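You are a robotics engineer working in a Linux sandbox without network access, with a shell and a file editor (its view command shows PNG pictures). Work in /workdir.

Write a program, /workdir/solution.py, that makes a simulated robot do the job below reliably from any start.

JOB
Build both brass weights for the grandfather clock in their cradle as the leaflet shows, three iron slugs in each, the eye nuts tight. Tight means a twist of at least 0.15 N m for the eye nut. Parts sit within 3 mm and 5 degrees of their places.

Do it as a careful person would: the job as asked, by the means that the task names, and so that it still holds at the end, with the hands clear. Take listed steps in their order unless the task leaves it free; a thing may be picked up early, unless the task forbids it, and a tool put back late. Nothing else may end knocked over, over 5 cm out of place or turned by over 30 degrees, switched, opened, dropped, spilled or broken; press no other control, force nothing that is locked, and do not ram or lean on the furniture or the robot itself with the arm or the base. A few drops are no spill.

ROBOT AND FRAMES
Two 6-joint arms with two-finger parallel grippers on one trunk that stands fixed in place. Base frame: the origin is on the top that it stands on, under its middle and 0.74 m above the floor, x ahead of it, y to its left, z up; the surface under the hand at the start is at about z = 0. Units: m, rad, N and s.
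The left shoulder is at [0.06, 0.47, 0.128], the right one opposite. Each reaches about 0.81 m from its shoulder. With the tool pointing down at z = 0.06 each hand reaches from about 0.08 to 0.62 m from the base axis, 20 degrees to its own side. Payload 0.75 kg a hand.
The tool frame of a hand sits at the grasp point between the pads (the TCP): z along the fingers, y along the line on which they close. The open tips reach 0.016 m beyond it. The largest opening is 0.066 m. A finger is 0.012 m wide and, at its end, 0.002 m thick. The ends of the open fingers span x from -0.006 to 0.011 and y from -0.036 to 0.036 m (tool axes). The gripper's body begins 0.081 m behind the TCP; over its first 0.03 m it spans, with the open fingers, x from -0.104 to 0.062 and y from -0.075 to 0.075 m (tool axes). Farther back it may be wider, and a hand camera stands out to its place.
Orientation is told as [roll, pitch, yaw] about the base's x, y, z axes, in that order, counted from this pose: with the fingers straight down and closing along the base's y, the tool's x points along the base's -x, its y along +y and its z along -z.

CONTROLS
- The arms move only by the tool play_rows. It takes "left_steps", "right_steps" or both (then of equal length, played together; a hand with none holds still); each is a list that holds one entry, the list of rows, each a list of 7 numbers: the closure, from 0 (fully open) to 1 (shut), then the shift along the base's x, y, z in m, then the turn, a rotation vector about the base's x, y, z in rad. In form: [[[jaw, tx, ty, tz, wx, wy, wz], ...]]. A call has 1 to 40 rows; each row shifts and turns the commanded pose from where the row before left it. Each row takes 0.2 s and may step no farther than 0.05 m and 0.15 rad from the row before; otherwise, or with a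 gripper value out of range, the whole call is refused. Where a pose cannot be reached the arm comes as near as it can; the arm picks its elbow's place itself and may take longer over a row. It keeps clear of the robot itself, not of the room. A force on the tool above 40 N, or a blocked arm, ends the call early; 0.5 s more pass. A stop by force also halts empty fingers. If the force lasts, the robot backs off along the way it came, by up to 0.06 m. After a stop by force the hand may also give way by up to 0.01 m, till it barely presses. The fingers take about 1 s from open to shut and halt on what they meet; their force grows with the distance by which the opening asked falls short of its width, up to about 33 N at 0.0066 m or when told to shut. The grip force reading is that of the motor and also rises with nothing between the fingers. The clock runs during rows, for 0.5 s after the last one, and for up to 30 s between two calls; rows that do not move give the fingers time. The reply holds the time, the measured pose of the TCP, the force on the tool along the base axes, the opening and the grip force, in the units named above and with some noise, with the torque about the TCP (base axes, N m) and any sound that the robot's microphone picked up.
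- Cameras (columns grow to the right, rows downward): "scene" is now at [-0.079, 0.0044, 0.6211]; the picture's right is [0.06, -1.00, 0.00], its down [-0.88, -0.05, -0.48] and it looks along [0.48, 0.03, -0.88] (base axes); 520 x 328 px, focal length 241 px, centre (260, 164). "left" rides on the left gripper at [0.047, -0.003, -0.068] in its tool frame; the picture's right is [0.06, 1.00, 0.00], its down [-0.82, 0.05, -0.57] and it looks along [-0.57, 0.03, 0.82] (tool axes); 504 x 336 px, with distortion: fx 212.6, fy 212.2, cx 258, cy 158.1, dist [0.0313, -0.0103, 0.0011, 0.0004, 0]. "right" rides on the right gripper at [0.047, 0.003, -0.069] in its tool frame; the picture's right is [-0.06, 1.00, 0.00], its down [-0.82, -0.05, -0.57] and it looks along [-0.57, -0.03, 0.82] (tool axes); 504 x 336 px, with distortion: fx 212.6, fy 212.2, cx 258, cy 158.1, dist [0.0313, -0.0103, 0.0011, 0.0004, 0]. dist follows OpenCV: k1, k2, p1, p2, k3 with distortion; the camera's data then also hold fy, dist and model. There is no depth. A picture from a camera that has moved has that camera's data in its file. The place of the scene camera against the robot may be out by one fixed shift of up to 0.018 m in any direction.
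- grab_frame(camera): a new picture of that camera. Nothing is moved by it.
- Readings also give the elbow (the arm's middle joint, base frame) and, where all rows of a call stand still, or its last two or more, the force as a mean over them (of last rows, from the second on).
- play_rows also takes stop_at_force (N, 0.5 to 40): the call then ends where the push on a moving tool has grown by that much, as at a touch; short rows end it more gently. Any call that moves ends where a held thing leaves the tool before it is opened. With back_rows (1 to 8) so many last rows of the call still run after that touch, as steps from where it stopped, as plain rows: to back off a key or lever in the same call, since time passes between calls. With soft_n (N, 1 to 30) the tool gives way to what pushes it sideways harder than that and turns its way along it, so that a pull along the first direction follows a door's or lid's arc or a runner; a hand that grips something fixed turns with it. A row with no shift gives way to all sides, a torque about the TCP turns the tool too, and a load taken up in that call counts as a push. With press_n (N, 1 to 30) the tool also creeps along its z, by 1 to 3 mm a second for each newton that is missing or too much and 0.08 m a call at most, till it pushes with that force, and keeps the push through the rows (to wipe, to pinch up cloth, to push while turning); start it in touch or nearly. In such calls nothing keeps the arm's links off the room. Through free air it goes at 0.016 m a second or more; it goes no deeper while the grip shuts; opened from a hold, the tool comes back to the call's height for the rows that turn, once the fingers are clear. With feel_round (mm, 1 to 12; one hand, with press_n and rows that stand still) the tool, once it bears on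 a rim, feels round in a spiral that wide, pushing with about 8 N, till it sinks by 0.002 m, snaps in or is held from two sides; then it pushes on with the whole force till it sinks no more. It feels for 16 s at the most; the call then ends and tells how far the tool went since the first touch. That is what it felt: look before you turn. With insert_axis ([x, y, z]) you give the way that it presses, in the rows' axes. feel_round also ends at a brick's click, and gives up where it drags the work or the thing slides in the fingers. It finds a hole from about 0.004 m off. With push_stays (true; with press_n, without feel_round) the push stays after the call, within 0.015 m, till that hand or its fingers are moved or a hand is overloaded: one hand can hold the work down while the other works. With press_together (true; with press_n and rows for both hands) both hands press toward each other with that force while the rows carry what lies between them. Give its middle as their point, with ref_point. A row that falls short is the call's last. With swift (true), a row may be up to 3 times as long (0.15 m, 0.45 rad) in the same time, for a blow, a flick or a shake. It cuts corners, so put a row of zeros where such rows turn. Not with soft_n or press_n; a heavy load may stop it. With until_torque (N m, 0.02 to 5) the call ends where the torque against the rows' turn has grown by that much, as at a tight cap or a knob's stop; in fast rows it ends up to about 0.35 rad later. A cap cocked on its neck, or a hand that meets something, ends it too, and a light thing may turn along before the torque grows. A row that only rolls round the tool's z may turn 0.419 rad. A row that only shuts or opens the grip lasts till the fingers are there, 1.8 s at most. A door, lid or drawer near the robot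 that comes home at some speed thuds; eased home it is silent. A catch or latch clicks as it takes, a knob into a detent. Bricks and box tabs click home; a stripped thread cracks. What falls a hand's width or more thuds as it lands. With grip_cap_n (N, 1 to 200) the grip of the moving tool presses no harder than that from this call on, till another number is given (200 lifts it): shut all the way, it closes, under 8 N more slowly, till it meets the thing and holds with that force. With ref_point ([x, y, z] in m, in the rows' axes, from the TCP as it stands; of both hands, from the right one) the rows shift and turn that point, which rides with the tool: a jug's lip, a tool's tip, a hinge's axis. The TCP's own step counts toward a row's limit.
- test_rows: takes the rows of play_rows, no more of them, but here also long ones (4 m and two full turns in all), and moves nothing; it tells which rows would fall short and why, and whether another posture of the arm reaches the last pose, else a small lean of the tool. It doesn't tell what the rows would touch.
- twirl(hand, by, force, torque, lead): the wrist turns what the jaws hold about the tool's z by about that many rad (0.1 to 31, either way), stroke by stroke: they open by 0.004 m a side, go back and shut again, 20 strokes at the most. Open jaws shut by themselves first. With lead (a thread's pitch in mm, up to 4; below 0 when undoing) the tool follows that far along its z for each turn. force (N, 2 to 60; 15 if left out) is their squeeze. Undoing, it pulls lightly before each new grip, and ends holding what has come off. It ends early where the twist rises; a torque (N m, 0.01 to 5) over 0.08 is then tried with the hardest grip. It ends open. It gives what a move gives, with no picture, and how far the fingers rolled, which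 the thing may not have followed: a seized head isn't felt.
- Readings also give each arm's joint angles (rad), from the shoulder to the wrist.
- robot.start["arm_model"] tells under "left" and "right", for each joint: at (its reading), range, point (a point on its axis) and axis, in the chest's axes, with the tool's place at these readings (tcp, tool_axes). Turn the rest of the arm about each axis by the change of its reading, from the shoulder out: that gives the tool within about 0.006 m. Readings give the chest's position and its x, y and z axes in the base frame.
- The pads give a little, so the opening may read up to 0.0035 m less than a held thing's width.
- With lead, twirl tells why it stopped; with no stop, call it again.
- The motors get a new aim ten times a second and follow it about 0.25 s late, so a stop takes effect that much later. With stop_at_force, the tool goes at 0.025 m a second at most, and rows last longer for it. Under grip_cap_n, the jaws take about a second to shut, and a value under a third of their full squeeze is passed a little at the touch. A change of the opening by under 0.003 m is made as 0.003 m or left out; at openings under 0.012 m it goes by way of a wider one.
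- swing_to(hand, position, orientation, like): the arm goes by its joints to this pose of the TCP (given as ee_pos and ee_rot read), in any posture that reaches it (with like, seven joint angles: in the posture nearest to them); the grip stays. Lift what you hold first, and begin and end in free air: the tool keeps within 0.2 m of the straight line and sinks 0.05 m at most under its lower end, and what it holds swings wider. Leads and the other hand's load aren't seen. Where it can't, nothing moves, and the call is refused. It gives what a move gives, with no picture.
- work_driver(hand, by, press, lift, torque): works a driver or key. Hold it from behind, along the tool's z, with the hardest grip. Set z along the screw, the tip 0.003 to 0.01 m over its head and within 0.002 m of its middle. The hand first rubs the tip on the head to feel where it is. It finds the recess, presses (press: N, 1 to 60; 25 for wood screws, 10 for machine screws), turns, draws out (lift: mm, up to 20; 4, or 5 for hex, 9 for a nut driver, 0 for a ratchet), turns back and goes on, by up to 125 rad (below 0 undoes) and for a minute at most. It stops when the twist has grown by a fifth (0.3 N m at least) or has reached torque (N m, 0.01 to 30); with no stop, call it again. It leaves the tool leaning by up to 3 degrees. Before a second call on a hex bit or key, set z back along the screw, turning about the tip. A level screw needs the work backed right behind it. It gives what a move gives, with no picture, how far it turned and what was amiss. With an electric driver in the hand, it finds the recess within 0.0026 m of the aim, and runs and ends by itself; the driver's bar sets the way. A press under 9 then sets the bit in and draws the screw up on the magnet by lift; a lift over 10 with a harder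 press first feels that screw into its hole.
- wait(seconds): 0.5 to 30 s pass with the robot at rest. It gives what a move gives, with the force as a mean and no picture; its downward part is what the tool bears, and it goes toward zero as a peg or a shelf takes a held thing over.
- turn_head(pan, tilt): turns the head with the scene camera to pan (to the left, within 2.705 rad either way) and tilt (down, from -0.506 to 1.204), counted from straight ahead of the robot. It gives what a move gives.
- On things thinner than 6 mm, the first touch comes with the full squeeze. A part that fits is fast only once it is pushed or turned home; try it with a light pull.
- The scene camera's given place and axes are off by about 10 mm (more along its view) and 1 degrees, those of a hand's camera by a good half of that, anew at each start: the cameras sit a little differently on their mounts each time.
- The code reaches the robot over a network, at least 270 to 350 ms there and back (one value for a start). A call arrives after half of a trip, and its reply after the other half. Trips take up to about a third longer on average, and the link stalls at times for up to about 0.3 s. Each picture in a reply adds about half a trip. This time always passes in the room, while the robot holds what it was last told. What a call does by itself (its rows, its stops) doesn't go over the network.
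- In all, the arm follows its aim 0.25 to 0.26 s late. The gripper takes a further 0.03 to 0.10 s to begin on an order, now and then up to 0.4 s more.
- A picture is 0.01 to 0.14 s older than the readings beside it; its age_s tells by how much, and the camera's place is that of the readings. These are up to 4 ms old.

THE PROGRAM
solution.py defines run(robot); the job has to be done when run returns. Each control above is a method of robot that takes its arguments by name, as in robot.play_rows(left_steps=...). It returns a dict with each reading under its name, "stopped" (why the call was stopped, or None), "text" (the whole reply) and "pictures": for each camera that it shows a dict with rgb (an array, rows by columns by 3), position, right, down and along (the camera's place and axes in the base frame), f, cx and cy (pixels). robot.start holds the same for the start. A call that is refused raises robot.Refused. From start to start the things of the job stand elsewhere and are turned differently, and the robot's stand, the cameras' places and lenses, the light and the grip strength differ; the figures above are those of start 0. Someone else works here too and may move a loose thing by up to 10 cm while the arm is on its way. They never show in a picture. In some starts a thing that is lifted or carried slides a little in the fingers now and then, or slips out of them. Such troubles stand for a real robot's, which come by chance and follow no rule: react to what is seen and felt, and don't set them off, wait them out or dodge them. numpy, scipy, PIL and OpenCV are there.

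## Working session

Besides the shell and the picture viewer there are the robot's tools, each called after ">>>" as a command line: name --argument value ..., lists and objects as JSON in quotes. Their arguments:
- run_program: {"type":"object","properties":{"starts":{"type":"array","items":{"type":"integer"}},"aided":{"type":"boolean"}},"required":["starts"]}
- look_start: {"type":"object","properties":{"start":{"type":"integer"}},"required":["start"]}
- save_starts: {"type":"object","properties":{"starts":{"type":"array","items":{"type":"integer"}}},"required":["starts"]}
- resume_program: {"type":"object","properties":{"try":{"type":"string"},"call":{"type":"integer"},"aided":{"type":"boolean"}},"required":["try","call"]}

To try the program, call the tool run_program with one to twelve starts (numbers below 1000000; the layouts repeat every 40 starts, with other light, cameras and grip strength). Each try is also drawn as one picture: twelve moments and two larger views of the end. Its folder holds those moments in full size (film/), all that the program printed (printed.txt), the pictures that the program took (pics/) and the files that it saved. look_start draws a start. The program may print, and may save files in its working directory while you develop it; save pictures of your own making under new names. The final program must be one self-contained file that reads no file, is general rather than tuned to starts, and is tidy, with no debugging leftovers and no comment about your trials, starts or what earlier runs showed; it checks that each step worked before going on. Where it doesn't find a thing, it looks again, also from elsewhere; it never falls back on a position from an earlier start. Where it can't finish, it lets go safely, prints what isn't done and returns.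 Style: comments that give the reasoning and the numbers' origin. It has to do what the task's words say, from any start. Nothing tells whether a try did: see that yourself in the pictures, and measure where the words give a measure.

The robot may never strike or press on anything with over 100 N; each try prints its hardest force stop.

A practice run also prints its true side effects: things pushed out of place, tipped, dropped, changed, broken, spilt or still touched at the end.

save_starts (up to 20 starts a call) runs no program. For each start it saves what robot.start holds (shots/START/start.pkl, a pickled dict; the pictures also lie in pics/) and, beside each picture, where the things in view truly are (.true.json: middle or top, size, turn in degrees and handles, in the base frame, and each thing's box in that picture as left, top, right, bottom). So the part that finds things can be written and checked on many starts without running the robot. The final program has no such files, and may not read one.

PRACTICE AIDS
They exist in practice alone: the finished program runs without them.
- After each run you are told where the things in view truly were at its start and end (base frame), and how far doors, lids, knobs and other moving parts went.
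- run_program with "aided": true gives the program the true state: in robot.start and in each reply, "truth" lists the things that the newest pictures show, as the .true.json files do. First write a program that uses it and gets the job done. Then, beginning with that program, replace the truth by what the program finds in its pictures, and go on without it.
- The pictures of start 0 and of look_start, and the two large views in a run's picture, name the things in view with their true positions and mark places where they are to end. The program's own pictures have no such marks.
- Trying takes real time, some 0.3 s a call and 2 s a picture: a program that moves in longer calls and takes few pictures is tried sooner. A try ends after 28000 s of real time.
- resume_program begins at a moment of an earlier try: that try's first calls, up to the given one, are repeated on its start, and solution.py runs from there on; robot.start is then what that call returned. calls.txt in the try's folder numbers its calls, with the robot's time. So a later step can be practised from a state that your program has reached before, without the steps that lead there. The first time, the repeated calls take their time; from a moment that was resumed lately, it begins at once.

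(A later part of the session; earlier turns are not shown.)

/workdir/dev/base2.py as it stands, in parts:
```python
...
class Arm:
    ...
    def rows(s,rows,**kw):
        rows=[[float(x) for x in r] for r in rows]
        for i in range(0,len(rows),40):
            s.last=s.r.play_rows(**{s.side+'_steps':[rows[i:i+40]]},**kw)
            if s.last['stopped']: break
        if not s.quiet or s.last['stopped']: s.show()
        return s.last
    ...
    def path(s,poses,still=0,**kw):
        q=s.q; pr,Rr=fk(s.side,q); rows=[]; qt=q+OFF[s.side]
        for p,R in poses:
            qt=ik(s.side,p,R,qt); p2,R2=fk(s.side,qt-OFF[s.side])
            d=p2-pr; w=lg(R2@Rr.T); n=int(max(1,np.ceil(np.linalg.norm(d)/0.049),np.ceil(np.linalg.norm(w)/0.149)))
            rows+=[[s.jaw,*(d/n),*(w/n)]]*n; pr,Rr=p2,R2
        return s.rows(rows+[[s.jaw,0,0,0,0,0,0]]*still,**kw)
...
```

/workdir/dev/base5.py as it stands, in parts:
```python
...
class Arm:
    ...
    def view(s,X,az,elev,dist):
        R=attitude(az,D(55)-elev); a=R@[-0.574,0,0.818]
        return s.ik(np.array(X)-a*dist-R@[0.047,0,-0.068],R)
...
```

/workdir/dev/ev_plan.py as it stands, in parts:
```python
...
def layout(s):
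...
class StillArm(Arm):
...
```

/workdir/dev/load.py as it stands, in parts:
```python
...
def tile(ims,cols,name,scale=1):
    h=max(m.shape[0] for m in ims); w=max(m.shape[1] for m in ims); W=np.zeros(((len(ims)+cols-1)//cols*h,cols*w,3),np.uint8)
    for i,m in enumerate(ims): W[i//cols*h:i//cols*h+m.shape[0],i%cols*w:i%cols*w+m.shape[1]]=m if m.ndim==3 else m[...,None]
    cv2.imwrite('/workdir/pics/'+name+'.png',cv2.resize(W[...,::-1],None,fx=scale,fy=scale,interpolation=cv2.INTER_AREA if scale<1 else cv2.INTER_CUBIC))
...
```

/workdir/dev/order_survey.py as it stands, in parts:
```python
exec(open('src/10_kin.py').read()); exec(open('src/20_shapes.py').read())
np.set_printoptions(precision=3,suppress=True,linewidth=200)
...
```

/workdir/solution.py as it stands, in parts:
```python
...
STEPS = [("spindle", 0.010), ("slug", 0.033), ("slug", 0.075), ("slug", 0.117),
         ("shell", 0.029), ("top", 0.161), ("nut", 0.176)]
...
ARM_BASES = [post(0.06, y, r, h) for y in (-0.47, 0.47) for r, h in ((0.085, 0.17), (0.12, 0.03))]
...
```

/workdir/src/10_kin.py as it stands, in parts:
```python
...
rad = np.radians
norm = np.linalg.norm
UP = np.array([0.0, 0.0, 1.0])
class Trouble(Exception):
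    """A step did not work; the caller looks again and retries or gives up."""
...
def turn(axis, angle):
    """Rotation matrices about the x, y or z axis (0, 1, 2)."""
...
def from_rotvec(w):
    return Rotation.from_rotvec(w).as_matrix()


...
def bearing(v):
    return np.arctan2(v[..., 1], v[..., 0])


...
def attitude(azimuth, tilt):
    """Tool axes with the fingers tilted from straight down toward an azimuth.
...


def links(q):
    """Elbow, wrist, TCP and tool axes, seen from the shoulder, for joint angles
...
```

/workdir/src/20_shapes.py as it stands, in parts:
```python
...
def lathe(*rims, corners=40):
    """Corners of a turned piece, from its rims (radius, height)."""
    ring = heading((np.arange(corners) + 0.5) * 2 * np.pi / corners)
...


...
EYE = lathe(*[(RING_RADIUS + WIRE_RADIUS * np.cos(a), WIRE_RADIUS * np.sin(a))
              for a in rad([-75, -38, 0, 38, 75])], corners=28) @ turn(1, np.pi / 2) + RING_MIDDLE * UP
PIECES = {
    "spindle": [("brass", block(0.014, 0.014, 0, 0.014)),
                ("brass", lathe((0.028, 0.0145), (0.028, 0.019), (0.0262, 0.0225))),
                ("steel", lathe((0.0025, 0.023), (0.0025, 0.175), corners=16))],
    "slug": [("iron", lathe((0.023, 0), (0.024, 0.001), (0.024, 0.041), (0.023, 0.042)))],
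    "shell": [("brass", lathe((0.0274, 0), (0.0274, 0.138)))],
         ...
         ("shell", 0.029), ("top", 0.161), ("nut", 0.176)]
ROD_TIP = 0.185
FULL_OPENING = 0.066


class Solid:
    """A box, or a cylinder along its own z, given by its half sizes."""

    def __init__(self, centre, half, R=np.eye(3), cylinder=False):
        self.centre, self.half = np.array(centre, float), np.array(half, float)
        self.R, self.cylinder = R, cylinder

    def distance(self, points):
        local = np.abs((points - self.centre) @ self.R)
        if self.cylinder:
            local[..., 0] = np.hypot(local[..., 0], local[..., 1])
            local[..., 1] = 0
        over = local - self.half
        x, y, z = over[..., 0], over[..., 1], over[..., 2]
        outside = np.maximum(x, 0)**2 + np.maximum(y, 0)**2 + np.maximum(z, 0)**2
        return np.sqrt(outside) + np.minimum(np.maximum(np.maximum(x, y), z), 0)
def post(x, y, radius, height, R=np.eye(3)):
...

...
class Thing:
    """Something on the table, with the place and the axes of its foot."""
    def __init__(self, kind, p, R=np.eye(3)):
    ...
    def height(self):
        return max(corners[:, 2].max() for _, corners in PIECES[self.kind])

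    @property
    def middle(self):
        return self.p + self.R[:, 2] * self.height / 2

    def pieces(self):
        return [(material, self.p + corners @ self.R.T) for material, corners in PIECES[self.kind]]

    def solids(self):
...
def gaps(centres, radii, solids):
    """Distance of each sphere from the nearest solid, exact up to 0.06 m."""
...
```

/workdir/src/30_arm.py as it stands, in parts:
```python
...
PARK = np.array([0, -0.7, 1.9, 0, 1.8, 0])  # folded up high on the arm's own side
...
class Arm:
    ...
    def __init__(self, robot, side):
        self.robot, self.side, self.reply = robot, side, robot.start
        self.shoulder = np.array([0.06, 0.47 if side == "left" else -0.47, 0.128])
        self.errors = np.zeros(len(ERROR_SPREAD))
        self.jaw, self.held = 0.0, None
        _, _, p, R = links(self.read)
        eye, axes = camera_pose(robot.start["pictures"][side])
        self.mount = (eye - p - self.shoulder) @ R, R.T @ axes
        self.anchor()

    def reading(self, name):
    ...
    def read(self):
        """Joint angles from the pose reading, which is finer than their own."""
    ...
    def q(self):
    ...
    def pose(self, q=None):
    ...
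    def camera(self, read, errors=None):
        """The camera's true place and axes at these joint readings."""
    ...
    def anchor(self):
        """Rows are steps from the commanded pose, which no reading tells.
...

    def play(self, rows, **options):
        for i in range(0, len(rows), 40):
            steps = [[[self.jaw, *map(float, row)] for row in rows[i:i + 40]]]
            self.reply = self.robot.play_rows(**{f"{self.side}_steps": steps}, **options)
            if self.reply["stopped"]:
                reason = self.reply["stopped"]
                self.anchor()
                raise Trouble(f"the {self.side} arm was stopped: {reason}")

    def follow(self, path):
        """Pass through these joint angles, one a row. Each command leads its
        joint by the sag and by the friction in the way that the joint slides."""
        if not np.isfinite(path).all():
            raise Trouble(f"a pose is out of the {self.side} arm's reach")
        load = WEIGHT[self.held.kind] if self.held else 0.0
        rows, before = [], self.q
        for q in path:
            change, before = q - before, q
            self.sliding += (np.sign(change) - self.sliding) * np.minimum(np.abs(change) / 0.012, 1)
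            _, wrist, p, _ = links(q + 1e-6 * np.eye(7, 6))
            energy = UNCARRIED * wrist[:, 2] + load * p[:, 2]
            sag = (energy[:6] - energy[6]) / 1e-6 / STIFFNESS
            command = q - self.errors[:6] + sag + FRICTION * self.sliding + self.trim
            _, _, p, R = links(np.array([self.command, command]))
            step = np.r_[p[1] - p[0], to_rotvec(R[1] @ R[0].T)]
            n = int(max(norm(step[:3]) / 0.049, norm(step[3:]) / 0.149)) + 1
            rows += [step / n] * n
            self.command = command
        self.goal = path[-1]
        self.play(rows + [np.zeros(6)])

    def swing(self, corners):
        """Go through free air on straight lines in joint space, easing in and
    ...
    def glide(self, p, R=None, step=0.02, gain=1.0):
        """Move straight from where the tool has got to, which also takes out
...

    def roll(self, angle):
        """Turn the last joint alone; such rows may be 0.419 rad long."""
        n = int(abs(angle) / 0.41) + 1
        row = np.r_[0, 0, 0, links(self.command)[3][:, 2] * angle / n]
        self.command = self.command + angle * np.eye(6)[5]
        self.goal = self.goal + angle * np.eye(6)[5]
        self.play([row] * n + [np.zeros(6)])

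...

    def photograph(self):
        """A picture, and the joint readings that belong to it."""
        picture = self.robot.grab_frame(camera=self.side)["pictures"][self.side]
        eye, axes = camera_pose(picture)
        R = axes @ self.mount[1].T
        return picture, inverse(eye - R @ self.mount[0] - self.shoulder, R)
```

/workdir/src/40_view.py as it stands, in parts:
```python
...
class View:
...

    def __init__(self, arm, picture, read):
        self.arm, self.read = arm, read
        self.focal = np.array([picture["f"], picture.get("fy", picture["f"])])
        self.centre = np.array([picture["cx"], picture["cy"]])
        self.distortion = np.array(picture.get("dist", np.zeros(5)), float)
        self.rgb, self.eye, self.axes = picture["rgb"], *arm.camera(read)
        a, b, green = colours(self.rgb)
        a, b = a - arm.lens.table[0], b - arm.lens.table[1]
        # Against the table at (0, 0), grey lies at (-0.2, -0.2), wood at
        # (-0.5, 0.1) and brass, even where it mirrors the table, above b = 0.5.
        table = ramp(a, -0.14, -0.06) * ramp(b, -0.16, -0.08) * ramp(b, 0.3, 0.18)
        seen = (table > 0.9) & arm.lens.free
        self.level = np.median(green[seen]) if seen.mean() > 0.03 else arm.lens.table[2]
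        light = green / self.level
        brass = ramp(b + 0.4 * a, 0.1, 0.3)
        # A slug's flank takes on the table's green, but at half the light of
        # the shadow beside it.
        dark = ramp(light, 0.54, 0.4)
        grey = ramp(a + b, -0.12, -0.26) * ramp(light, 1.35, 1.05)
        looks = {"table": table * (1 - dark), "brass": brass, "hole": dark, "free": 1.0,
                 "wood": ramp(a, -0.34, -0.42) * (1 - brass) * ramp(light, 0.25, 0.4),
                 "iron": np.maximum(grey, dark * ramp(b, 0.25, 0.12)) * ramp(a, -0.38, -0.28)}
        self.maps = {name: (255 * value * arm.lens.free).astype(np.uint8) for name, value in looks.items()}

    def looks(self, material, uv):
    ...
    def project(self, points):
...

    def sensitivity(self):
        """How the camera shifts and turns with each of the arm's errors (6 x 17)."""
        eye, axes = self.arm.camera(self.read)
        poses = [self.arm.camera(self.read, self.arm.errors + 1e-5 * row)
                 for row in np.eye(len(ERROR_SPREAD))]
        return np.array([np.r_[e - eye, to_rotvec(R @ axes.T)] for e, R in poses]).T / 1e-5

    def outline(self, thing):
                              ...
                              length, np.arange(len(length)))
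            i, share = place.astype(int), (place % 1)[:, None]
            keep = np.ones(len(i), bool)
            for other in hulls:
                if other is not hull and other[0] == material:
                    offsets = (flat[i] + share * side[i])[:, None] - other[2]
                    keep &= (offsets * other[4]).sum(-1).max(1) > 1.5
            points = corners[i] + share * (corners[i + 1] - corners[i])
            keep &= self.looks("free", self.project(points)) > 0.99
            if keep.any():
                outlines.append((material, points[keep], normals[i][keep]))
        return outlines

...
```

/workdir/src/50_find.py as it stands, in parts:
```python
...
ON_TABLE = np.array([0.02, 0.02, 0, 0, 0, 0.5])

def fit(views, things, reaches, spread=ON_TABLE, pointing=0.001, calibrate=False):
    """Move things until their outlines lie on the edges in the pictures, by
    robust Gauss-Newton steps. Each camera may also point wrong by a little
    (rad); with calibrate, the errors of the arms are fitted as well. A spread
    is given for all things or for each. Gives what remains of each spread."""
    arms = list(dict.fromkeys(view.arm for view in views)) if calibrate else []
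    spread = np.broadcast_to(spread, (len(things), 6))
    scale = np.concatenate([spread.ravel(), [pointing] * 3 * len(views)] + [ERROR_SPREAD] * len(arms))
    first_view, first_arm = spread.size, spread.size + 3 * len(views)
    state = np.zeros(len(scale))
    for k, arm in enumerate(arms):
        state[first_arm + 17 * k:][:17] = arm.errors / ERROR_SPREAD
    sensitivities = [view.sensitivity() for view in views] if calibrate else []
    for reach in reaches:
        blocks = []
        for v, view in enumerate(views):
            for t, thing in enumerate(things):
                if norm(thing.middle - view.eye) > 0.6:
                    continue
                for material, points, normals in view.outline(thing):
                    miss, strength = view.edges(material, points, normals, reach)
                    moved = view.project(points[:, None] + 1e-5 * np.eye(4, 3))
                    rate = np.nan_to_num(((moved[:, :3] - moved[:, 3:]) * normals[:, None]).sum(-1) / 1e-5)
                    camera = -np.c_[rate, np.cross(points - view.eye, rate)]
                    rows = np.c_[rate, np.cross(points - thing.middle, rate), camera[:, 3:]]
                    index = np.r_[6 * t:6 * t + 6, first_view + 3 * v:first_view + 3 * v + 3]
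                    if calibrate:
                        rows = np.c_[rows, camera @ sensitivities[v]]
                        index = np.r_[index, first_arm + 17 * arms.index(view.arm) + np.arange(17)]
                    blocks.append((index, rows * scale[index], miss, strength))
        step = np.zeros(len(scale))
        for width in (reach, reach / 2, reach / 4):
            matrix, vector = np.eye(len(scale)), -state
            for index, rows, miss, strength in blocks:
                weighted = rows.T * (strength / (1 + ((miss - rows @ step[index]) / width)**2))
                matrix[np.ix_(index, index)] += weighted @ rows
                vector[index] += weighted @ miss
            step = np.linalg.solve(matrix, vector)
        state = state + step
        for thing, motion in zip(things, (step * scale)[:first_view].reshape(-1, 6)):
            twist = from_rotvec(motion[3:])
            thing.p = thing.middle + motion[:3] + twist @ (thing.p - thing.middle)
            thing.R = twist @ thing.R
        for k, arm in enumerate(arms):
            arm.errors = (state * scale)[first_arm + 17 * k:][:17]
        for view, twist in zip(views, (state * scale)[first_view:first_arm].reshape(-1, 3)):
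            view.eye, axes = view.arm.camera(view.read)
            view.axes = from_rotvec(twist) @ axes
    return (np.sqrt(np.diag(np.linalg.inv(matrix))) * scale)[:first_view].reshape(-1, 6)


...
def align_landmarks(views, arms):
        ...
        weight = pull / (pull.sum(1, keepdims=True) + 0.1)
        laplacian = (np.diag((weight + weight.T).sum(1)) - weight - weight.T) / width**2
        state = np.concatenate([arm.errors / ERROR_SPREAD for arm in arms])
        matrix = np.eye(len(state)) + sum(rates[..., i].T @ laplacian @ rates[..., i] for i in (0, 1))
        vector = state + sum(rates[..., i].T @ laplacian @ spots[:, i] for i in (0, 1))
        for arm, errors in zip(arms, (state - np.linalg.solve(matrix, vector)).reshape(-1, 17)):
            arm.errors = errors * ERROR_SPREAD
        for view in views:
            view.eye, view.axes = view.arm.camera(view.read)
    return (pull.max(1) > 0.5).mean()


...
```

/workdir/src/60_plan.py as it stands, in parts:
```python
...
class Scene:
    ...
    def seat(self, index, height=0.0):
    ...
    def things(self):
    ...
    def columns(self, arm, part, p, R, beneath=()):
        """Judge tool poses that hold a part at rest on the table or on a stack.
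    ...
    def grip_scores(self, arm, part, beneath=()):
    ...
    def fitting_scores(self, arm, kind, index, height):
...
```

```bash
cd /workdir; cat > dev/ev_left.py <<'EOF'
exec(open('dev/ev_plan.py').read().split("if __name__")[0])
for s in range(40):
    S=layout(s)
    if S is None: continue
    arms=[StillArm('left'),StillArm('right')]
    for kind,h in STEPS[:1]+STEPS[3:6]:
        if kind=='slug':
            for i in (0,1): S.stacks[i]+=[Thing(k,S.seat(i,hh)) for k,hh in STEPS[1:3]]
        P=[p for p in S.loose if p.kind==kind]
        while P:
            sc={p:max(S.grip_scores(a,p).max() for a in arms) for p in P}
            ok=[p for p in P if sc[p]>0.15]
            if not ok:
                for p in P:
                    near=sorted([(round(float(gaps(p.middle[None],np.zeros(1),t.solids())[0]),3),t.kind) for t in S.things() if t is not p])[:3]
                    print(s,kind,p.p[:2],round(sc[p],2),'cradle',S.cradle.p[:2],near)
                ok=P[:]
            for p in ok: P.remove(p); S.loose.remove(p)
        for i in (0,1): S.stacks[i].append(Thing(kind,S.seat(i,h)))
EOF
OMP_NUM_THREADS=1 python dev/ev_left.py; OMP_NUM_THREADS=1 python dev/ev_plan.py 0 2 4 8 17 22 31 33
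```

```text
2 slug [ 0.422 -0.01 ] -0.08 cradle [0.33 0.03] [(0.05, 'cradle'), (1.0, 'board'), (1.0, 'leaflet')]
4 slug [ 0.453 -0.021] -0.78 cradle [0.38 0.03] [(0.032, 'cradle'), (0.046, 'spindle'), (0.051, 'slug')]
8 slug [ 0.458 -0.042] -0.67 cradle [ 0.38 -0.02] [(0.037, 'cradle'), (0.059, 'spindle'), (0.064, 'slug')]
17 slug [ 0.322 -0.048] 0.12 cradle [ 0.23 -0.12] [(0.05, 'cradle'), (1.0, 'board'), (1.0, 'leaflet')]
22 slug [0.47 0.05] -0.27 cradle [0.38 0.03] [(0.048, 'cradle'), (1.0, 'board'), (1.0, 'leaflet')]
31 slug [0.375 0.119] -0.01 cradle [0.28 0.08] [(0.053, 'cradle'), (1.0, 'board'), (1.0, 'leaflet')]
33 slug [ 0.469 -0.091] 0.02 cradle [ 0.38 -0.02] [(0.047, 'cradle'), (1.0, 'board'), (1.0, 'leaflet')]
0 [ 0.28 -0.02] 14 L9L9|L9L9|L9L9|L9~PICK0.1~|R9R9|L9R9|R9~PICK-0.5~| 4.7
2 [0.33 0.03] 14 L9L9|L9L9|L9L9|L9~PICK-0.1~|R9L9|R9R9|R9R7| 4.1
4 [0.38 0.03] 14 L9L9|L9L9|L9L9|L9~PICK-0.8~|R9L9|R9R9|R9R9| 4.0
8 [ 0.38 -0.02] 14 L9L9|L9R9|R9L9|L9~PICK-0.7~|R9R9|R9R9|R9~PICK-1.0~| 4.0
17 [ 0.23 -0.12] 14 R9R9|R9L9|R9L9|R7~PICK0.1~|R9R9|R9R9|~PICK-0.7~~PICK-1.0~| 5.3
22 [0.38 0.03] 14 L9L9|R9L9|L9L9|L9~PICK-0.3~|R9L9|R9R9|R9~~| 4.0
31 [0.28 0.08] 14 L9L9|L9L9|L9L9|L9~PICK-0.0~|L9R9|R9R9|R9R9| 4.8
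33 [ 0.38 -0.02] 11 L9L4|R9L9|L9L9|~PICK0.0~~~|R9~~|R9R9|R2~~| 3.2
```

```bash
cd /workdir; cat > dev/ev_nut.py <<'EOF'
exec(open('dev/ev_plan.py').read().split("if __name__")[0])
tilts=(45,60,74,90,105,-45,-60,-74,-90,-105)
GRIPS['nut']=[(t,0.0075,0.0105) for t in tilts]
print(tilts)
for s in range(40):
    S=layout(s)
    if S is None: continue
    arms=[StillArm('left'),StillArm('right')]
    S.loose=[p for p in S.loose if p.kind=='nut']
    for i in (0,1): S.stacks[i]+=[Thing(k,S.seat(i,hh)) for k,hh in STEPS[:6]]
    if s%8==0:
        for a in arms:
            for i in (0,1): print('  put',a.side,i,S.fitting_scores(a,'nut',i,0.185).max(1).round(1))
    for p in S.loose:
        print(s,p.p[:2].round(2),int(np.degrees(bearing(p.R[:,2]))),[''.join('%d'%min(9,v*10) if v>0.1 else '.' for v in S.grip_scores(a,p)[:,0])+'/'+''.join('%d'%min(9,v*10) if v>0.1 else '.' for v in S.grip_scores(a,p)[:,18]) for a in arms])
EOF
OMP_NUM_THREADS=1 python dev/ev_nut.py | head -120
```

```text
(45, 60, 74, 90, 105, -45, -60, -74, -90, -105)
  put left 0 [1.  0.9 0.9 0.9 0.9 1.  0.9 0.9 0.9 0.9]
  put left 1 [1.  0.9 0.9 0.9 0.9 1.  0.9 0.9 0.9 0.9]
  put right 0 [1.  0.9 0.9 0.9 0.9 1.  0.9 0.9 0.9 0.9]
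  put right 1 [1.  0.9 0.9 0.9 0.9 1.  0.9 0.9 0.9 0.9]
0 [ 0.21 -0.36] -93 ['........../..........', '........79/...79.....']
0 [ 0.21 -0.09] 175 ['......3.../..9.......', '......9.../..9.......']
1 [ 0.35 -0.29] 22 ['........../..........', '........../...99.....']
1 [ 0.12 -0.16] -71 ['........../..........', '......8599/.8599.....']
2 [ 0.2  -0.37] 94 ['........../..........', '......1697/.9997.....']
2 [0.2  0.02] -83 ['........../..399.....', '......2899/.2894.....']
3 [-0.01 -0.2 ] -12 ['........../..........', '......9999/.8999.....']
3 [ 0.21 -0.33] -166 ['........../..........', '........99/....6.....']
4 [ 0.24 -0.29] -34 ['........../..........', '......9999/.9999.....']
4 [ 0.29 -0.37] -91 ['........../..........', '......9999/.9999.....']
5 [ 0.33 -0.47] 51 ['........../..........', '......4899/.9999.....']
5 [ 0.55 -0.34] 113 ['........../..........', '........../..........']
6 [ 0.48 -0.34] 126 ['........../..........', '......9.../.2........']
6 [ 0.15 -0.14] 169 ['........../..........', '......9999/.9999.....']
7 [ 0.08 -0.32] -60 ['........../..........', '........../..........']
7 [ 0.31 -0.41] -104 ['........../..........', '......9999/.8999.....']
  put left 0 [1.  0.9 0.9 0.9 0.8 1.  0.9 0.9 0.9 0.8]
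  put left 1 [1.  0.9 0.9 0.9 0.9 1.  0.9 0.9 0.9 0.9]
  put right 0 [1.  0.9 0.9 0.9 0.9 1.  0.9 0.9 0.9 0.9]
  put right 1 [1.  0.9 0.9 0.9 0.8 1.  0.9 0.9 0.9 0.8]
8 [ 0.5  -0.13] -22 ['........../..........', '........../..........']
8 [ 0.19 -0.01] -154 ['.......999/..999.....', '......9999/..999.....']
9 [ 0.25 -0.24] -146 ['........../..........', '......2.../...6......']
9 [ 0.14 -0.24] 79 ['......7.../.7........', '........../.9999.....']
10 [ 0.24 -0.2 ] 176 ['........../..........', '......9996/.8998.....']
10 [ 0.26 -0.15] 67 ['........../..........', '........../..........']
11 [ 0.43 -0.18] 40 ['........../..........', '........../..........']
11 [ 0.06 -0.25] 126 ['........../..........', '........69/.9999.....']
12 [ 0.38 -0.43] 154 ['........../..........', '......8799/.8799.....']
12 [ 0.19 -0.17] 38 ['........../..........', '........49/....9.....']
13 [ 0.37 -0.3 ] 68 ['........../..........', '.........9/....9.....']
13 [ 0.11 -0.33] -71 ['........../..........', '........../..........']
14 [ 0.12 -0.11] 13 ['......4761/..761.....', '......9999/..999.....']
14 [ 0.4  -0.33] 62 ['........../..........', '......6799/.9999.....']
15 [ 0.37 -0.4 ] -27 ['........../..........', '......3599/.9999.....']
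15 [ 0.21 -0.3 ] -173 ['........../..........', '......5899/..899.....']
  put left 0 [1.  0.9 0.9 0.9 0.9 1.  0.9 0.9 0.9 0.9]
  put left 1 [1.  0.9 0.9 0.9 0.9 1.  0.9 0.9 0.9 0.9]
  put right 0 [1.  0.9 0.9 0.9 0.9 1.  0.9 0.9 0.9 0.9]
  put right 1 [1.  0.9 0.9 0.9 0.8 0.5 0.9 0.9 0.9 0.8]
16 [ 0.4  -0.05] 23 ['........../..........', '........../..........']
16 [ 0.23 -0.28] 7 ['........../..........', '.......399/.9999.....']
17 [ 0.07 -0.18] -86 ['........../..........', '........99/..........']
17 [ 0.29 -0.14] -55 ['........../..........', '........../..........']
18 [ 0.49 -0.32] -97 ['........../..........', '......99../.9999.....']
18 [ 0.07 -0.26] 28 ['........../..........', '......3899/.9999.....']
19 [ 0.31 -0.12] 69 ['........../..........', '........../..........']
19 [ 0.42 -0.49] 42 ['........../..........', '......8999/.9999.....']
20 [0.16 0.13] -137 ['......1999/...99.....', '.......99./...9......']
20 [ 0.28 -0.04] -137 ['........../..........', '........../..........']
21 [ 0.21 -0.29] 49 ['........../..........', '........../.9999.....']
21 [ 0.37 -0.14] -39 ['........../..........', '......999./.9999.....']
22 [ 0.35 -0.26] -114 ['........../..........', '......8599/.8599.....']
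22 [ 0.31 -0.16] 28 ['........../..........', '........15/..999.....']
23 [ 0.31 -0.26] -48 ['........../..........', '......9999/.9999.....']
23 [ 0.19 -0.11] -161 ['........../..........', '......9999/.8999.....']
  put left 0 [1.  0.9 0.9 0.9 0.9 1.  0.9 0.9 0.9 0.9]
  put left 1 [1.  0.9 0.9 0.9 0.9 1.  0.9 0.9 0.9 0.9]
  put right 0 [1.  0.9 0.9 0.9 0.9 1.  0.9 0.9 0.9 0.9]
  put right 1 [1.  0.9 0.9 0.9 0.8 1.  0.9 0.9 0.9 0.8]
24 [ 0.25 -0.15] -147 ['........../..........', '......6396/.6397.....']
24 [ 0.29 -0.35] -38 ['........../..........', '......8999/.9999.....']
25 [ 0.1  -0.34] -18 ['........../..........', '........../..........']
25 [ 0.26 -0.19] 31 ['........../..........', '.........5/....9.....']
26 [ 0.12 -0.21] 99 ['......39../..........', '.........4/.9999.....']
26 [ 0.46 -0.13] 116 ['........../..........', '.......9../..........']
27 [ 0.48 -0.33] -170 ['........../..........', '........99/..........']
27 [ 0.31 -0.39] -109 ['........../..........', '......9999/.8999.....']
28 [ 0.38 -0.25] 97 ['........../..........', '........69/..........']
28 [ 0.07 -0.34] -8 ['........../..........', '........../..........']
29 [ 0.62 -0.39] -141 ['........../..........', '......9999/.8999.....']
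29 [ 0.42 -0.42] 26 ['........../..........', '.........1/.9999.....']
30 [ 0.17 -0.08] -18 ['.........9/..........', '.........9/..........']
30 [ 0.22 -0.33] -174 ['........../..........', '.......599/...59.....']
31 [ 0.15 -0.03] -57 ['........25/...99.....', '......9999/.8999.....']
31 [ 0.23 -0.28] 164 ['........../..........', '......9999/.8999.....']
  put left 0 [1.  0.9 0.9 0.9 0.8 1.  0.9 0.9 0.9 0.8]
  put left 1 [1.  0.9 0.9 0.9 0.9 1.  0.9 0.9 0.9 0.9]
  put right 0 [1.  0.9 0.9 0.9 0.9 1.  0.9 0.9 0.9 0.9]
  put right 1 [1.  0.9 0.9 0.9 0.8 1.  0.9 0.9 0.9 0.8]
32 [ 0.66 -0.32] 7 ['........../..........', '........../..........']
32 [ 0.33 -0.14] 106 ['........../..........', '........../..........']
33 [ 0.21 -0.11] -134 ['........../..........', '......2199/.2193.....']
34 [ 0.17 -0.23] -76 ['........../..........', '......8999/.8999.....']
34 [ 0.36 -0.3 ] -37 ['........../..........', '......9999/.9999.....']
35 [ 0.12 -0.37] 93 ['........../..........', '........../..........']
35 [ 0.14 -0.  ] -160 ['........99/....5.....', '........99/....5.....']
36 [ 0.44 -0.22] -81 ['........../..........', '........../..........']
37 [ 0.33 -0.28] 65 ['........../..........', '........49/.9999.....']
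37 [ 0.23 -0.1 ] 0 ['........../..........', '......9999/.9999.....']
38 [ 0.51 -0.37] 91 ['........../..........', '.........9/..........']
38 [ 0.39 -0.53] -4 ['........../..........', '........../.9999.....']
39 [ 0.43 -0.27] 74 ['........../..........', '.......799/..799.....']
39 [ 0.17 -0.14] -119 ['........../..........', '........99/..........']
```

```bash
cd /workdir; cat > dev/ev_nut.py <<'EOF'
exec(open('dev/ev_plan.py').read().split("if __name__")[0])
tilts=np.array([60,74,90,103,118,133]); tilts=np.r_[tilts,-tilts]
def sc(S,a,p,devs):
    R=np.array([turn(2,rad(d))@p.R@attitude(sp,rad(t)) for d in devs for sp in (0,np.pi) for t in tilts])
    P=p.p+0.0075*p.R[:,2]-0.0105*R[:,:,2]
    return S.columns(a,p,P,R)[0].max()
bases=list(ARM_BASES)
for s in range(40):
    S=layout(s)
    if S is None: continue
    arms=[StillArm('left'),StillArm('right')]
    S.loose=[p for p in S.loose if p.kind=='nut']
    full=[[Thing(k,S.seat(i,hh)) for k,hh in STEPS[:6]] for i in (0,1)]
    for p in S.loose:
        S.stacks=full; ARM_BASES[:]=bases
        f=lambda devs: round(max(sc(S,a,p,devs) for a in arms),1)
        if f([0])>0.3: continue
        r=[f([0]),f([-30,-20,-10,10,20,30])]
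        S.stacks=[[],[]]; r+=[f([0]),f([-30,-20,-10,10,20,30]),f([60,70,80,90,100,110,120])]
        ARM_BASES[:]=[post(0.06,y,0.075,0.17) for y in (-.47,.47)]+[post(0.06,y,0.095,0.03) for y in (-.47,.47)]
        r+=[f([0]),f([-30,-20,-10,10,20,30])]
        print(s,p.p[:2].round(2),int(np.degrees(bearing(p.R[:,2]))),'base dist %.3f'%norm(p.p[:2]-[.06,-.47]),[float(x) for x in r])
print(arms[0].pose(PARK))
EOF
OMP_NUM_THREADS=1 python dev/ev_nut.py | head -120
```

```text
5 [ 0.55 -0.34] 113 base dist 0.504 [-1.0, -1.0, -1.0, -1.0, -1.0, -1.0, -1.0]
7 [ 0.08 -0.32] -60 base dist 0.155 [0.1, 1.0, 0.1, 1.0, -1.0, 1.0, 1.0]
8 [ 0.5  -0.13] -22 base dist 0.559 [-1.0, 0.2, 1.0, 1.0, -1.0, 1.0, 1.0]
10 [ 0.26 -0.15] 67 base dist 0.374 [-1.0, -0.2, -1.0, -0.1, -1.0, -1.0, -0.1]
13 [ 0.11 -0.33] -71 base dist 0.148 [-0.4, 0.5, -0.4, 0.5, -1.0, 1.0, 1.0]
16 [ 0.4  -0.05] 23 base dist 0.539 [0.2, 0.8, 0.5, 1.0, -1.0, 0.5, 1.0]
17 [ 0.29 -0.14] -55 base dist 0.400 [-1.0, -1.0, -0.8, -0.1, -1.0, -0.8, -0.1]
19 [ 0.31 -0.12] 69 base dist 0.429 [-1.0, -0.0, -0.9, -0.0, -1.0, -0.9, -0.0]
20 [ 0.28 -0.04] -137 base dist 0.483 [-1.0, -0.2, -0.9, -0.2, -1.0, -0.9, -0.2]
25 [ 0.1  -0.34] -18 base dist 0.134 [-1.0, -1.0, -1.0, -1.0, -1.0, -1.0, 0.5]
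28 [ 0.07 -0.34] -8 base dist 0.127 [-1.0, -1.0, -1.0, -1.0, -1.0, -1.0, -1.0]
32 [ 0.33 -0.14] 106 base dist 0.425 [-1.0, -0.4, -1.0, -0.4, -1.0, -1.0, -0.4]
35 [ 0.12 -0.37] 93 base dist 0.114 [-1.0, -1.0, -1.0, -1.0, -1.0, -0.0, 1.0]
36 [ 0.44 -0.22] -81 base dist 0.454 [-1.0, -0.5, -1.0, -0.5, -1.0, -1.0, -0.5]
(array([0.2201, 0.47  , 0.3067]), array([[-0.99  ,  0.    ,  0.1411],
       [ 0.    ,  1.    ,  0.    ],
       [-0.1411,  0.    , -0.99  ]]))
```

```bash
cd /workdir; cat > dev/ev_nut2.py <<'EOF'
exec(open('dev/ev_plan.py').read().split("if __name__")[0])
for s in (5,10,17,19,20,32,36):
    S=layout(s)
    for p in S.loose:
        if p.kind!='nut': continue
        c=p.p+0.0075*p.R[:,2]
        near=sorted([(round(float(min(so.distance(c[None])[0] for so in t.solids())),3),t.kind) for t in S.fixtures])[:1]
        print(s,p.p[:2].round(3),int(np.degrees(bearing(p.R[:,2]))),'cradle',S.cradle.p[:2],'leaflet',S.fixtures[2].p[:2],near)
from PIL import Image
ims=[]
for s in (5,10,17,19,20,28):
    m=np.array(Image.open(f'shots/{s}/pics/000_scene.png').convert('RGB'))[20:290,230:520]; ims.append(m)
tile(ims,3,'nuts_hard',1.5)
EOF
OMP_NUM_THREADS=1 python dev/ev_nut2.py
```

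```text
5 [ 0.325 -0.467] 51 cradle [ 0.38 -0.12] leaflet [ 0.679 -0.12 ] [(0.227, 'cradle')]
5 [ 0.546 -0.338] 113 cradle [ 0.38 -0.12] leaflet [ 0.679 -0.12 ] [(0.039, 'leaflet')]
10 [ 0.243 -0.201] 176 cradle [ 0.33 -0.07] leaflet [ 0.612 -0.176] [(0.055, 'cradle')]
10 [ 0.259 -0.154] 67 cradle [ 0.33 -0.07] leaflet [ 0.612 -0.176] [(0.027, 'cradle')]
17 [ 0.071 -0.18 ] -86 cradle [ 0.23 -0.12] leaflet [ 0.529 -0.12 ] [(0.117, 'cradle')]
17 [ 0.289 -0.142] -55 cradle [ 0.23 -0.12] leaflet [ 0.529 -0.12 ] [(0.022, 'cradle')]
19 [ 0.308 -0.12 ] 69 cradle [ 0.38 -0.02] leaflet [ 0.67 -0.02] [(0.028, 'cradle')]
19 [ 0.421 -0.487] 42 cradle [ 0.38 -0.02] leaflet [ 0.67 -0.02] [(0.292, 'leaflet')]
20 [0.163 0.127] -137 cradle [0.33 0.03] leaflet [0.633 0.047] [(0.131, 'cradle')]
20 [ 0.278 -0.039] -137 cradle [0.33 0.03] leaflet [0.633 0.047] [(0.016, 'cradle')]
32 [ 0.659 -0.319] 7 cradle [ 0.38 -0.02] leaflet [0.639 0.008] [(0.116, 'leaflet')]
32 [ 0.331 -0.143] 106 cradle [ 0.38 -0.02] leaflet [0.639 0.008] [(0.01, 'cradle')]
36 [ 0.437 -0.216] -81 cradle [ 0.38 -0.12] leaflet [ 0.662 -0.074] [(0.016, 'cradle')]
```

View /workdir/pics/nuts_hard.png

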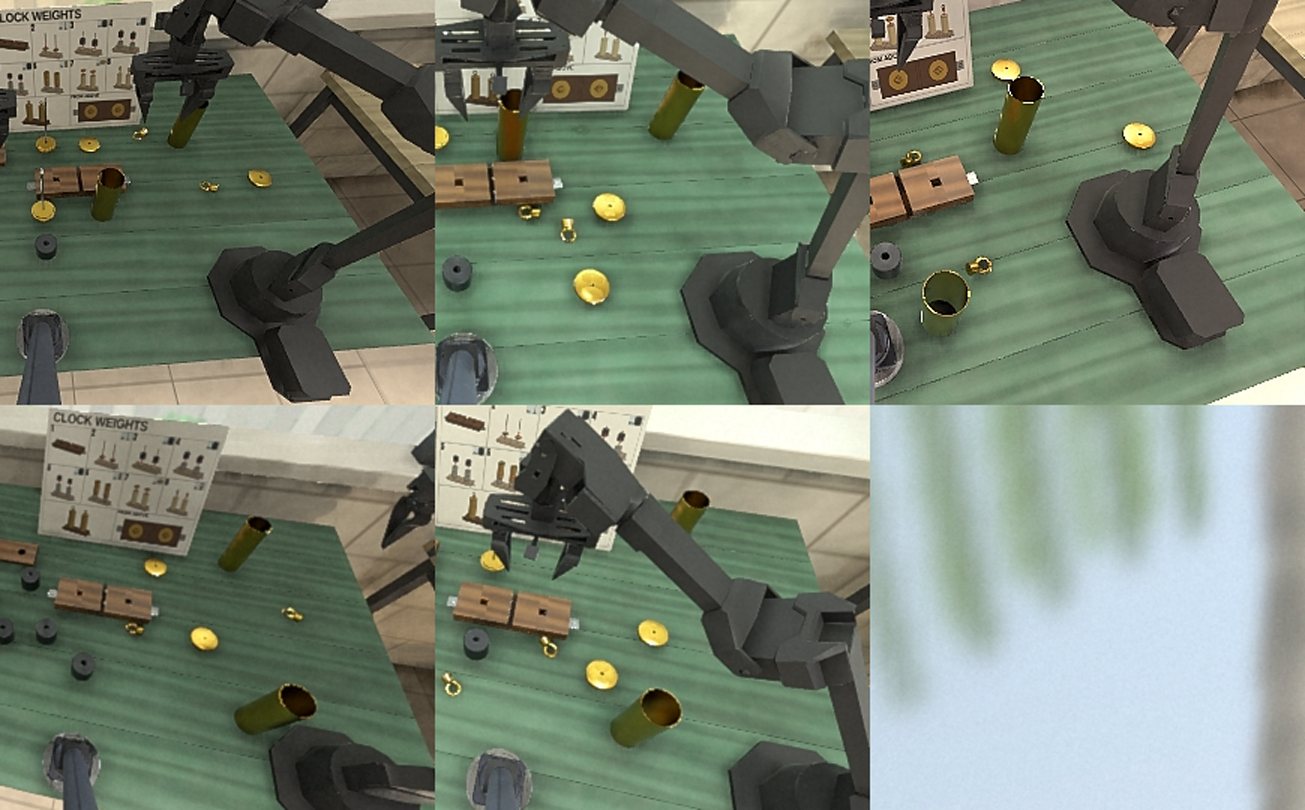

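```bash
cd /workdir; mkdir -p bak; cp -r src bak/src_a; python - <<'EOF'
import re
def sub(f,a,b,n=1):
    s=open(f).read(); assert s.count(a)>=1,(f,a); open(f,'w').write(s.replace(a,b) if n==0 else s.replace(a,b,n))
f='src/20_shapes.py'
sub(f,'''ROD_TIP = 0.185
FULL_OPENING = 0.066
''','''ROD_TIP = 0.185
FULL_OPENING = 0.066
FINGERTIP = 0.016  # beyond the TCP


def stack_pieces(steps):
    """What shows of a weight after so many steps. The boss is in its socket,
    the shell hides the slugs, and the eye may face any way."""
    eye = lathe((0.0145, 0.015), (0.0145, 0.048))
    pieces = [(material, (eye if corners is EYE else corners) + height * UP)
              for kind, height in STEPS[:steps] for material, corners in PIECES[kind]
              if kind != "slug" or steps < 5][1:]
    _, rod = pieces.pop(1)
    covered = max(corners[:, 2].max() for _, corners in pieces)
    return pieces + [("steel", np.maximum(rod, [-1, -1, covered]))] * int(covered < ROD_TIP)


PIECES |= {f"stack {steps}": stack_pieces(steps) for steps in range(1, len(STEPS) + 1)}
''')
sub(f,'''        return max(corners[:, 2].max() for _, corners in PIECES[self.kind])

    @property
    def middle(self):
        return self.p + self.R[:, 2] * self.height / 2
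''','''        return max(corners[:, 2].max() for _, corners in PIECES[self.kind])

    @property
    def middle(self):
        return self.along(self.height / 2)

    def along(self, height):
        return self.p + self.R[:, 2] * height
''')
f='src/30_arm.py'
sub(f,'''        self.jaw, self.held = 0.0, None
''','''        self.jaw, self.held = 0.0, None
        self.other = self.lens = None  # the other arm, and what its camera has learnt
        self.way_out = None  # the height to rise to before it may swing
''')
sub(f,'''    def play(self, rows, **options):
        for i in range(0, len(rows), 40):
            steps = [[[self.jaw, *map(float, row)] for row in rows[i:i + 40]]]
            self.reply = self.robot.play_rows(**{f"{self.side}_steps": steps}, **options)
            if self.reply["stopped"]:
                reason = self.reply["stopped"]
                self.anchor()
                raise Trouble(f"the {self.side} arm was stopped: {reason}")
''','''    def play(self, rows, **options):
        """Gives the reason if the rows were cut short, else None."""
        for i in range(0, len(rows), 40):
            steps = [[[self.jaw, *map(float, row)] for row in rows[i:i + 40]]]
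            self.reply = self.robot.play_rows(**{f"{self.side}_steps": steps}, **options)
            self.other.reply = self.reply
            if reason := self.reply["stopped"]:
                self.anchor()
                return reason
        return None
''')
sub(f,'''        self.play(rows + [np.zeros(6)])

    def swing''','''        reason = self.play(rows + [np.zeros(6)])
        if reason and "left the tool" in reason and not self.held:
            # The robot also says so when the hand leaves a part that it has put down.
            self.follow(path[norm(path - self.q, axis=1).argmin():])
        elif reason:
            raise Trouble(f"the {self.side} arm was stopped: {reason}")

    def swing''')
s=open(f).read()
i=s.index('    def roll(self'); j=s.index('    def photograph')
s=s[:i]+'''    def settle(self, p, R, within=0.0008):
        """Glide to a pose and take out the sideways error that remains."""
        self.glide(p, R)
        for _ in range(4):
            if norm((self.pose()[0] - p)[:2]) > within:
                self.glide(np.r_[p[:2], min(p[2], self.pose()[0][2])], R, gain=0.7)

    def trailing(self):
        """How far the tool stays above its command. It grows as the tool presses."""
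        return self.pose()[0][2] - self.pose(self.goal + self.trim)[0][2]

    def lower(self, p, R, tight=()):
        """Go straight down to a pose in short steps, shortest at the end and
        about the given heights above it. The soft joints turn each millimetre
        of trailing into about 0.6 N, so this stops at a light touch on arrival
        and at about 6 N before. Gives the height that is left."""
        free, trim = self.trailing(), self.trim + self.goal - self.q
        marks = np.array([0, *tight])
        for _ in range(60):
            left = self.pose()[0][2] - p[2]
            if left < 0.0005 or self.trailing() - free > (0.004 if left < 0.002 else 0.01):
                break
            ahead = (left - marks)[left - marks > -0.006].min()
            step = min(np.clip(ahead - 0.004, 0.0025, 0.02), left + 0.0005)
            self.glide(p + (left - step) * UP, R, step=0.007, gain=0.6)
        if self.trailing() - free > 0.004:
            self.trim = trim
            self.follow(self.q[None])
        return left

    def leave(self):
        """Rise straight out of a tight place."""
        if self.way_out is not None:
            p, R = self.pose()
            height, self.way_out = self.way_out, None
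            self.glide(np.r_[p[:2], max(height, p[2])], R)

    def roll(self, angle, **options):
        """Turn the last joint alone; such rows may be 0.419 rad long. Gives the
        reason if it was cut short."""
        n = int(abs(angle) / 0.41) + 1
        row = np.r_[0, 0, 0, links(self.command)[3][:, 2] * angle / n]
        self.command = self.command + angle * np.eye(6)[5]
        self.goal = self.goal + angle * np.eye(6)[5]
        return self.play([row] * n, **options)

    def set_opening(self, opening, **options):
        """Gives the opening that the fingers have come to."""
        self.jaw = float(1 - opening / FULL_OPENING)
        if self.play([np.zeros(6)], **options):
            self.play([np.zeros(6)], **options)
        return float(self.reading("opening"))

'''+s[j:]
open(f,'w').write(s)

f='src/40_view.py'
sub(f,'''    def __init__(self, arm, picture, read):
        self.arm, self.read = arm, read
''','''    def __init__(self, arm, picture, read):
        self.arm, self.read = arm, read
        self.screens = np.zeros((0, 4))  # spheres that may hide what is behind them
''')
sub(f,'''    def sensitivity(self):''','''    def unscreened(self, points):
        sight, centres = points - self.eye, self.screens[:, :3] - self.eye
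        share = np.clip(sight @ centres.T / (sight**2).sum(1, keepdims=True), 0, 1)
        return (norm(share[..., None] * sight[:, None] - centres, axis=-1) > self.screens[:, 3]).all(1)

    def sensitivity(self):''')
sub(f,'''            keep &= self.looks("free", self.project(points)) > 0.99
''','''            keep &= (self.looks("free", self.project(points)) > 0.99) & self.unscreened(points)
''')
f='src/50_find.py'
sub(f,'''def fit(views, things, reaches, spread=ON_TABLE, pointing=0.001, calibrate=False):''','''def fit(views, things, reaches, spread=ON_TABLE, axes=np.eye(3), pointing=0.001, calibrate=False):''')
sub(f,'''is given for all things or for each. Gives what remains of each spread."""''','''and its axes are given for all things or for each. Gives what remains of
    each spread."""''')
sub(f,'''    spread = np.broadcast_to(spread, (len(things), 6))
''','''    spread, axes = np.broadcast_to(spread, (len(things), 6)), np.broadcast_to(axes, (len(things), 3, 3))
''')
sub(f,'''rows = np.c_[rate, np.cross(points - thing.middle, rate), camera[:, 3:]]''','''rows = np.c_[rate @ axes[t], np.cross(points - thing.middle, rate) @ axes[t], camera[:, 3:]]''')
sub(f,'''        for thing, motion in zip(things, (step * scale)[:first_view].reshape(-1, 6)):
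            twist = from_rotvec(motion[3:])
            thing.p = thing.middle + motion[:3] + twist @ (thing.p - thing.middle)''','''        for thing, frame, motion in zip(things, axes, (step * scale)[:first_view].reshape(-1, 6)):
            twist = from_rotvec(frame @ motion[3:])
            thing.p = thing.middle + frame @ motion[:3] + twist @ (thing.p - thing.middle)''')
sub(f,'''            view.eye, axes = view.arm.camera(view.read)
            view.axes = from_rotvec(twist) @ axes''','''            view.eye, view.axes = view.arm.camera(view.read)
            view.axes = from_rotvec(twist) @ view.axes''')
EOF
grep -n "left the tool" -r runs/*/printed.txt | head -5; grep -n "def strokes\|until_torque\|wrist_torque" dev/*.py | head
```

```text
runs/022_start0/printed.txt:103:c9_8 q6 -103 [270.7 -80.5 215.5] [-1.7, -0.5, -1.1] -0.01 0.0085 [([0.28, -0.083, 0.199], -3.0, 1)] stopped in row 5 (right hand): the held thing left the tool; the commanded pose is now the measured one ['stopped in row 5 (right hand): the held thing left the tool; the commanded pose is now the measured one']
runs/023_start0/printed.txt:86:c9_11 q6 138 [277.7 -80.2 209.6] [-2.3, -5.7, -4.7] -0.04 0.0 [] stopped in row 5 (right hand): the held thing left the tool; the commanded pose is now the measured one ['stopped in row 5 (right hand): the held thing left the tool; the commanded pose is now the measured one']
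runs/023_start0/printed.txt:88:c10_0 q6 81 [273.7 -76.6 212.2] [-3.5, -6.4, -4.1] -0.11 0.0102 [([0.281, -0.081, 0.197], -20.0, 1)] stopped in row 5 (right hand): the held thing left the tool; the commanded pose is now the measured one ['stopped in row 5 (right hand): the held thing left the tool; the commanded pose is now the measured one']
runs/024_start0/printed.txt:9:  !! right 624.7 ['stopped in row 1 (right hand): the held thing left the tool; the commanded pose is now the measured one']
runs/024_start0/printed.txt:53:  !! right ['stopped in row 3 (right hand): the held thing left the tool; the commanded pose is now the measured one']
dev/base1.py:29:        print(tag,k,l['clock'],'p',l[k+'_ee_pos'],'r',l[k+'_ee_rot'],'F',l[k+'_ft_force'],'T',l[k+'_wrist_torque'],'o',l[k+'_opening'],l[k+'_gripper_force'],'q',l[k+'_joint angles'],l['stopped'],extra)
dev/base2.py:49:        print(tag,k[0],l['clock'],'p',(s.p*1000).round(1),'z',s.R[:,2].round(3),'F',l[k+'_ft_force'],'T',l[k+'_wrist_torque'],'o',l[k+'_opening'],l[k+'_gripper_force'],'q',s.q.round(2),l['stopped'] or '',extra or '')
dev/base3.py:71:        MLOG.append((k,tag,s.c.copy(),s.qr,np.r_[l[k+'_ft_force'],l[k+'_wrist_torque']],s.load,l['clock']))
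dev/base3.py:74:        print(tag,k[0],l['clock'],'p',(s.p*1000).round(1),'z',s.R[:,2].round(3),'F',l[k+'_ft_force'],'T',l[k+'_wrist_torque'],'o',l[k+'_opening'],l[k+'_gripper_force'],'e',((s.c-s.qr)*1000).round(0),l['stopped'] or '',extra or '')
dev/base4.py:68:        MLOG.append((k,tag,s.sum.copy(),s.qr,np.r_[l[k+'_ft_force'],l[k+'_wrist_torque']],s.load,l['clock']))
dev/base4.py:71:        print(tag,k[0],l['clock'],'p',(s.p*1000).round(1),'z',s.R[:,2].round(3),'F',l[k+'_ft_force'],'T',l[k+'_wrist_torque'],'o',l[k+'_opening'],l[k+'_gripper_force'],l['stopped'] or '',extra or '')
dev/base5.py:40:        MLOG.append((s.side,tag,s.aim.copy(),s.read,s.want-s.offset,np.r_[s.F,s.get('wrist_torque')],s.load,Arm.reply['clock']))
```

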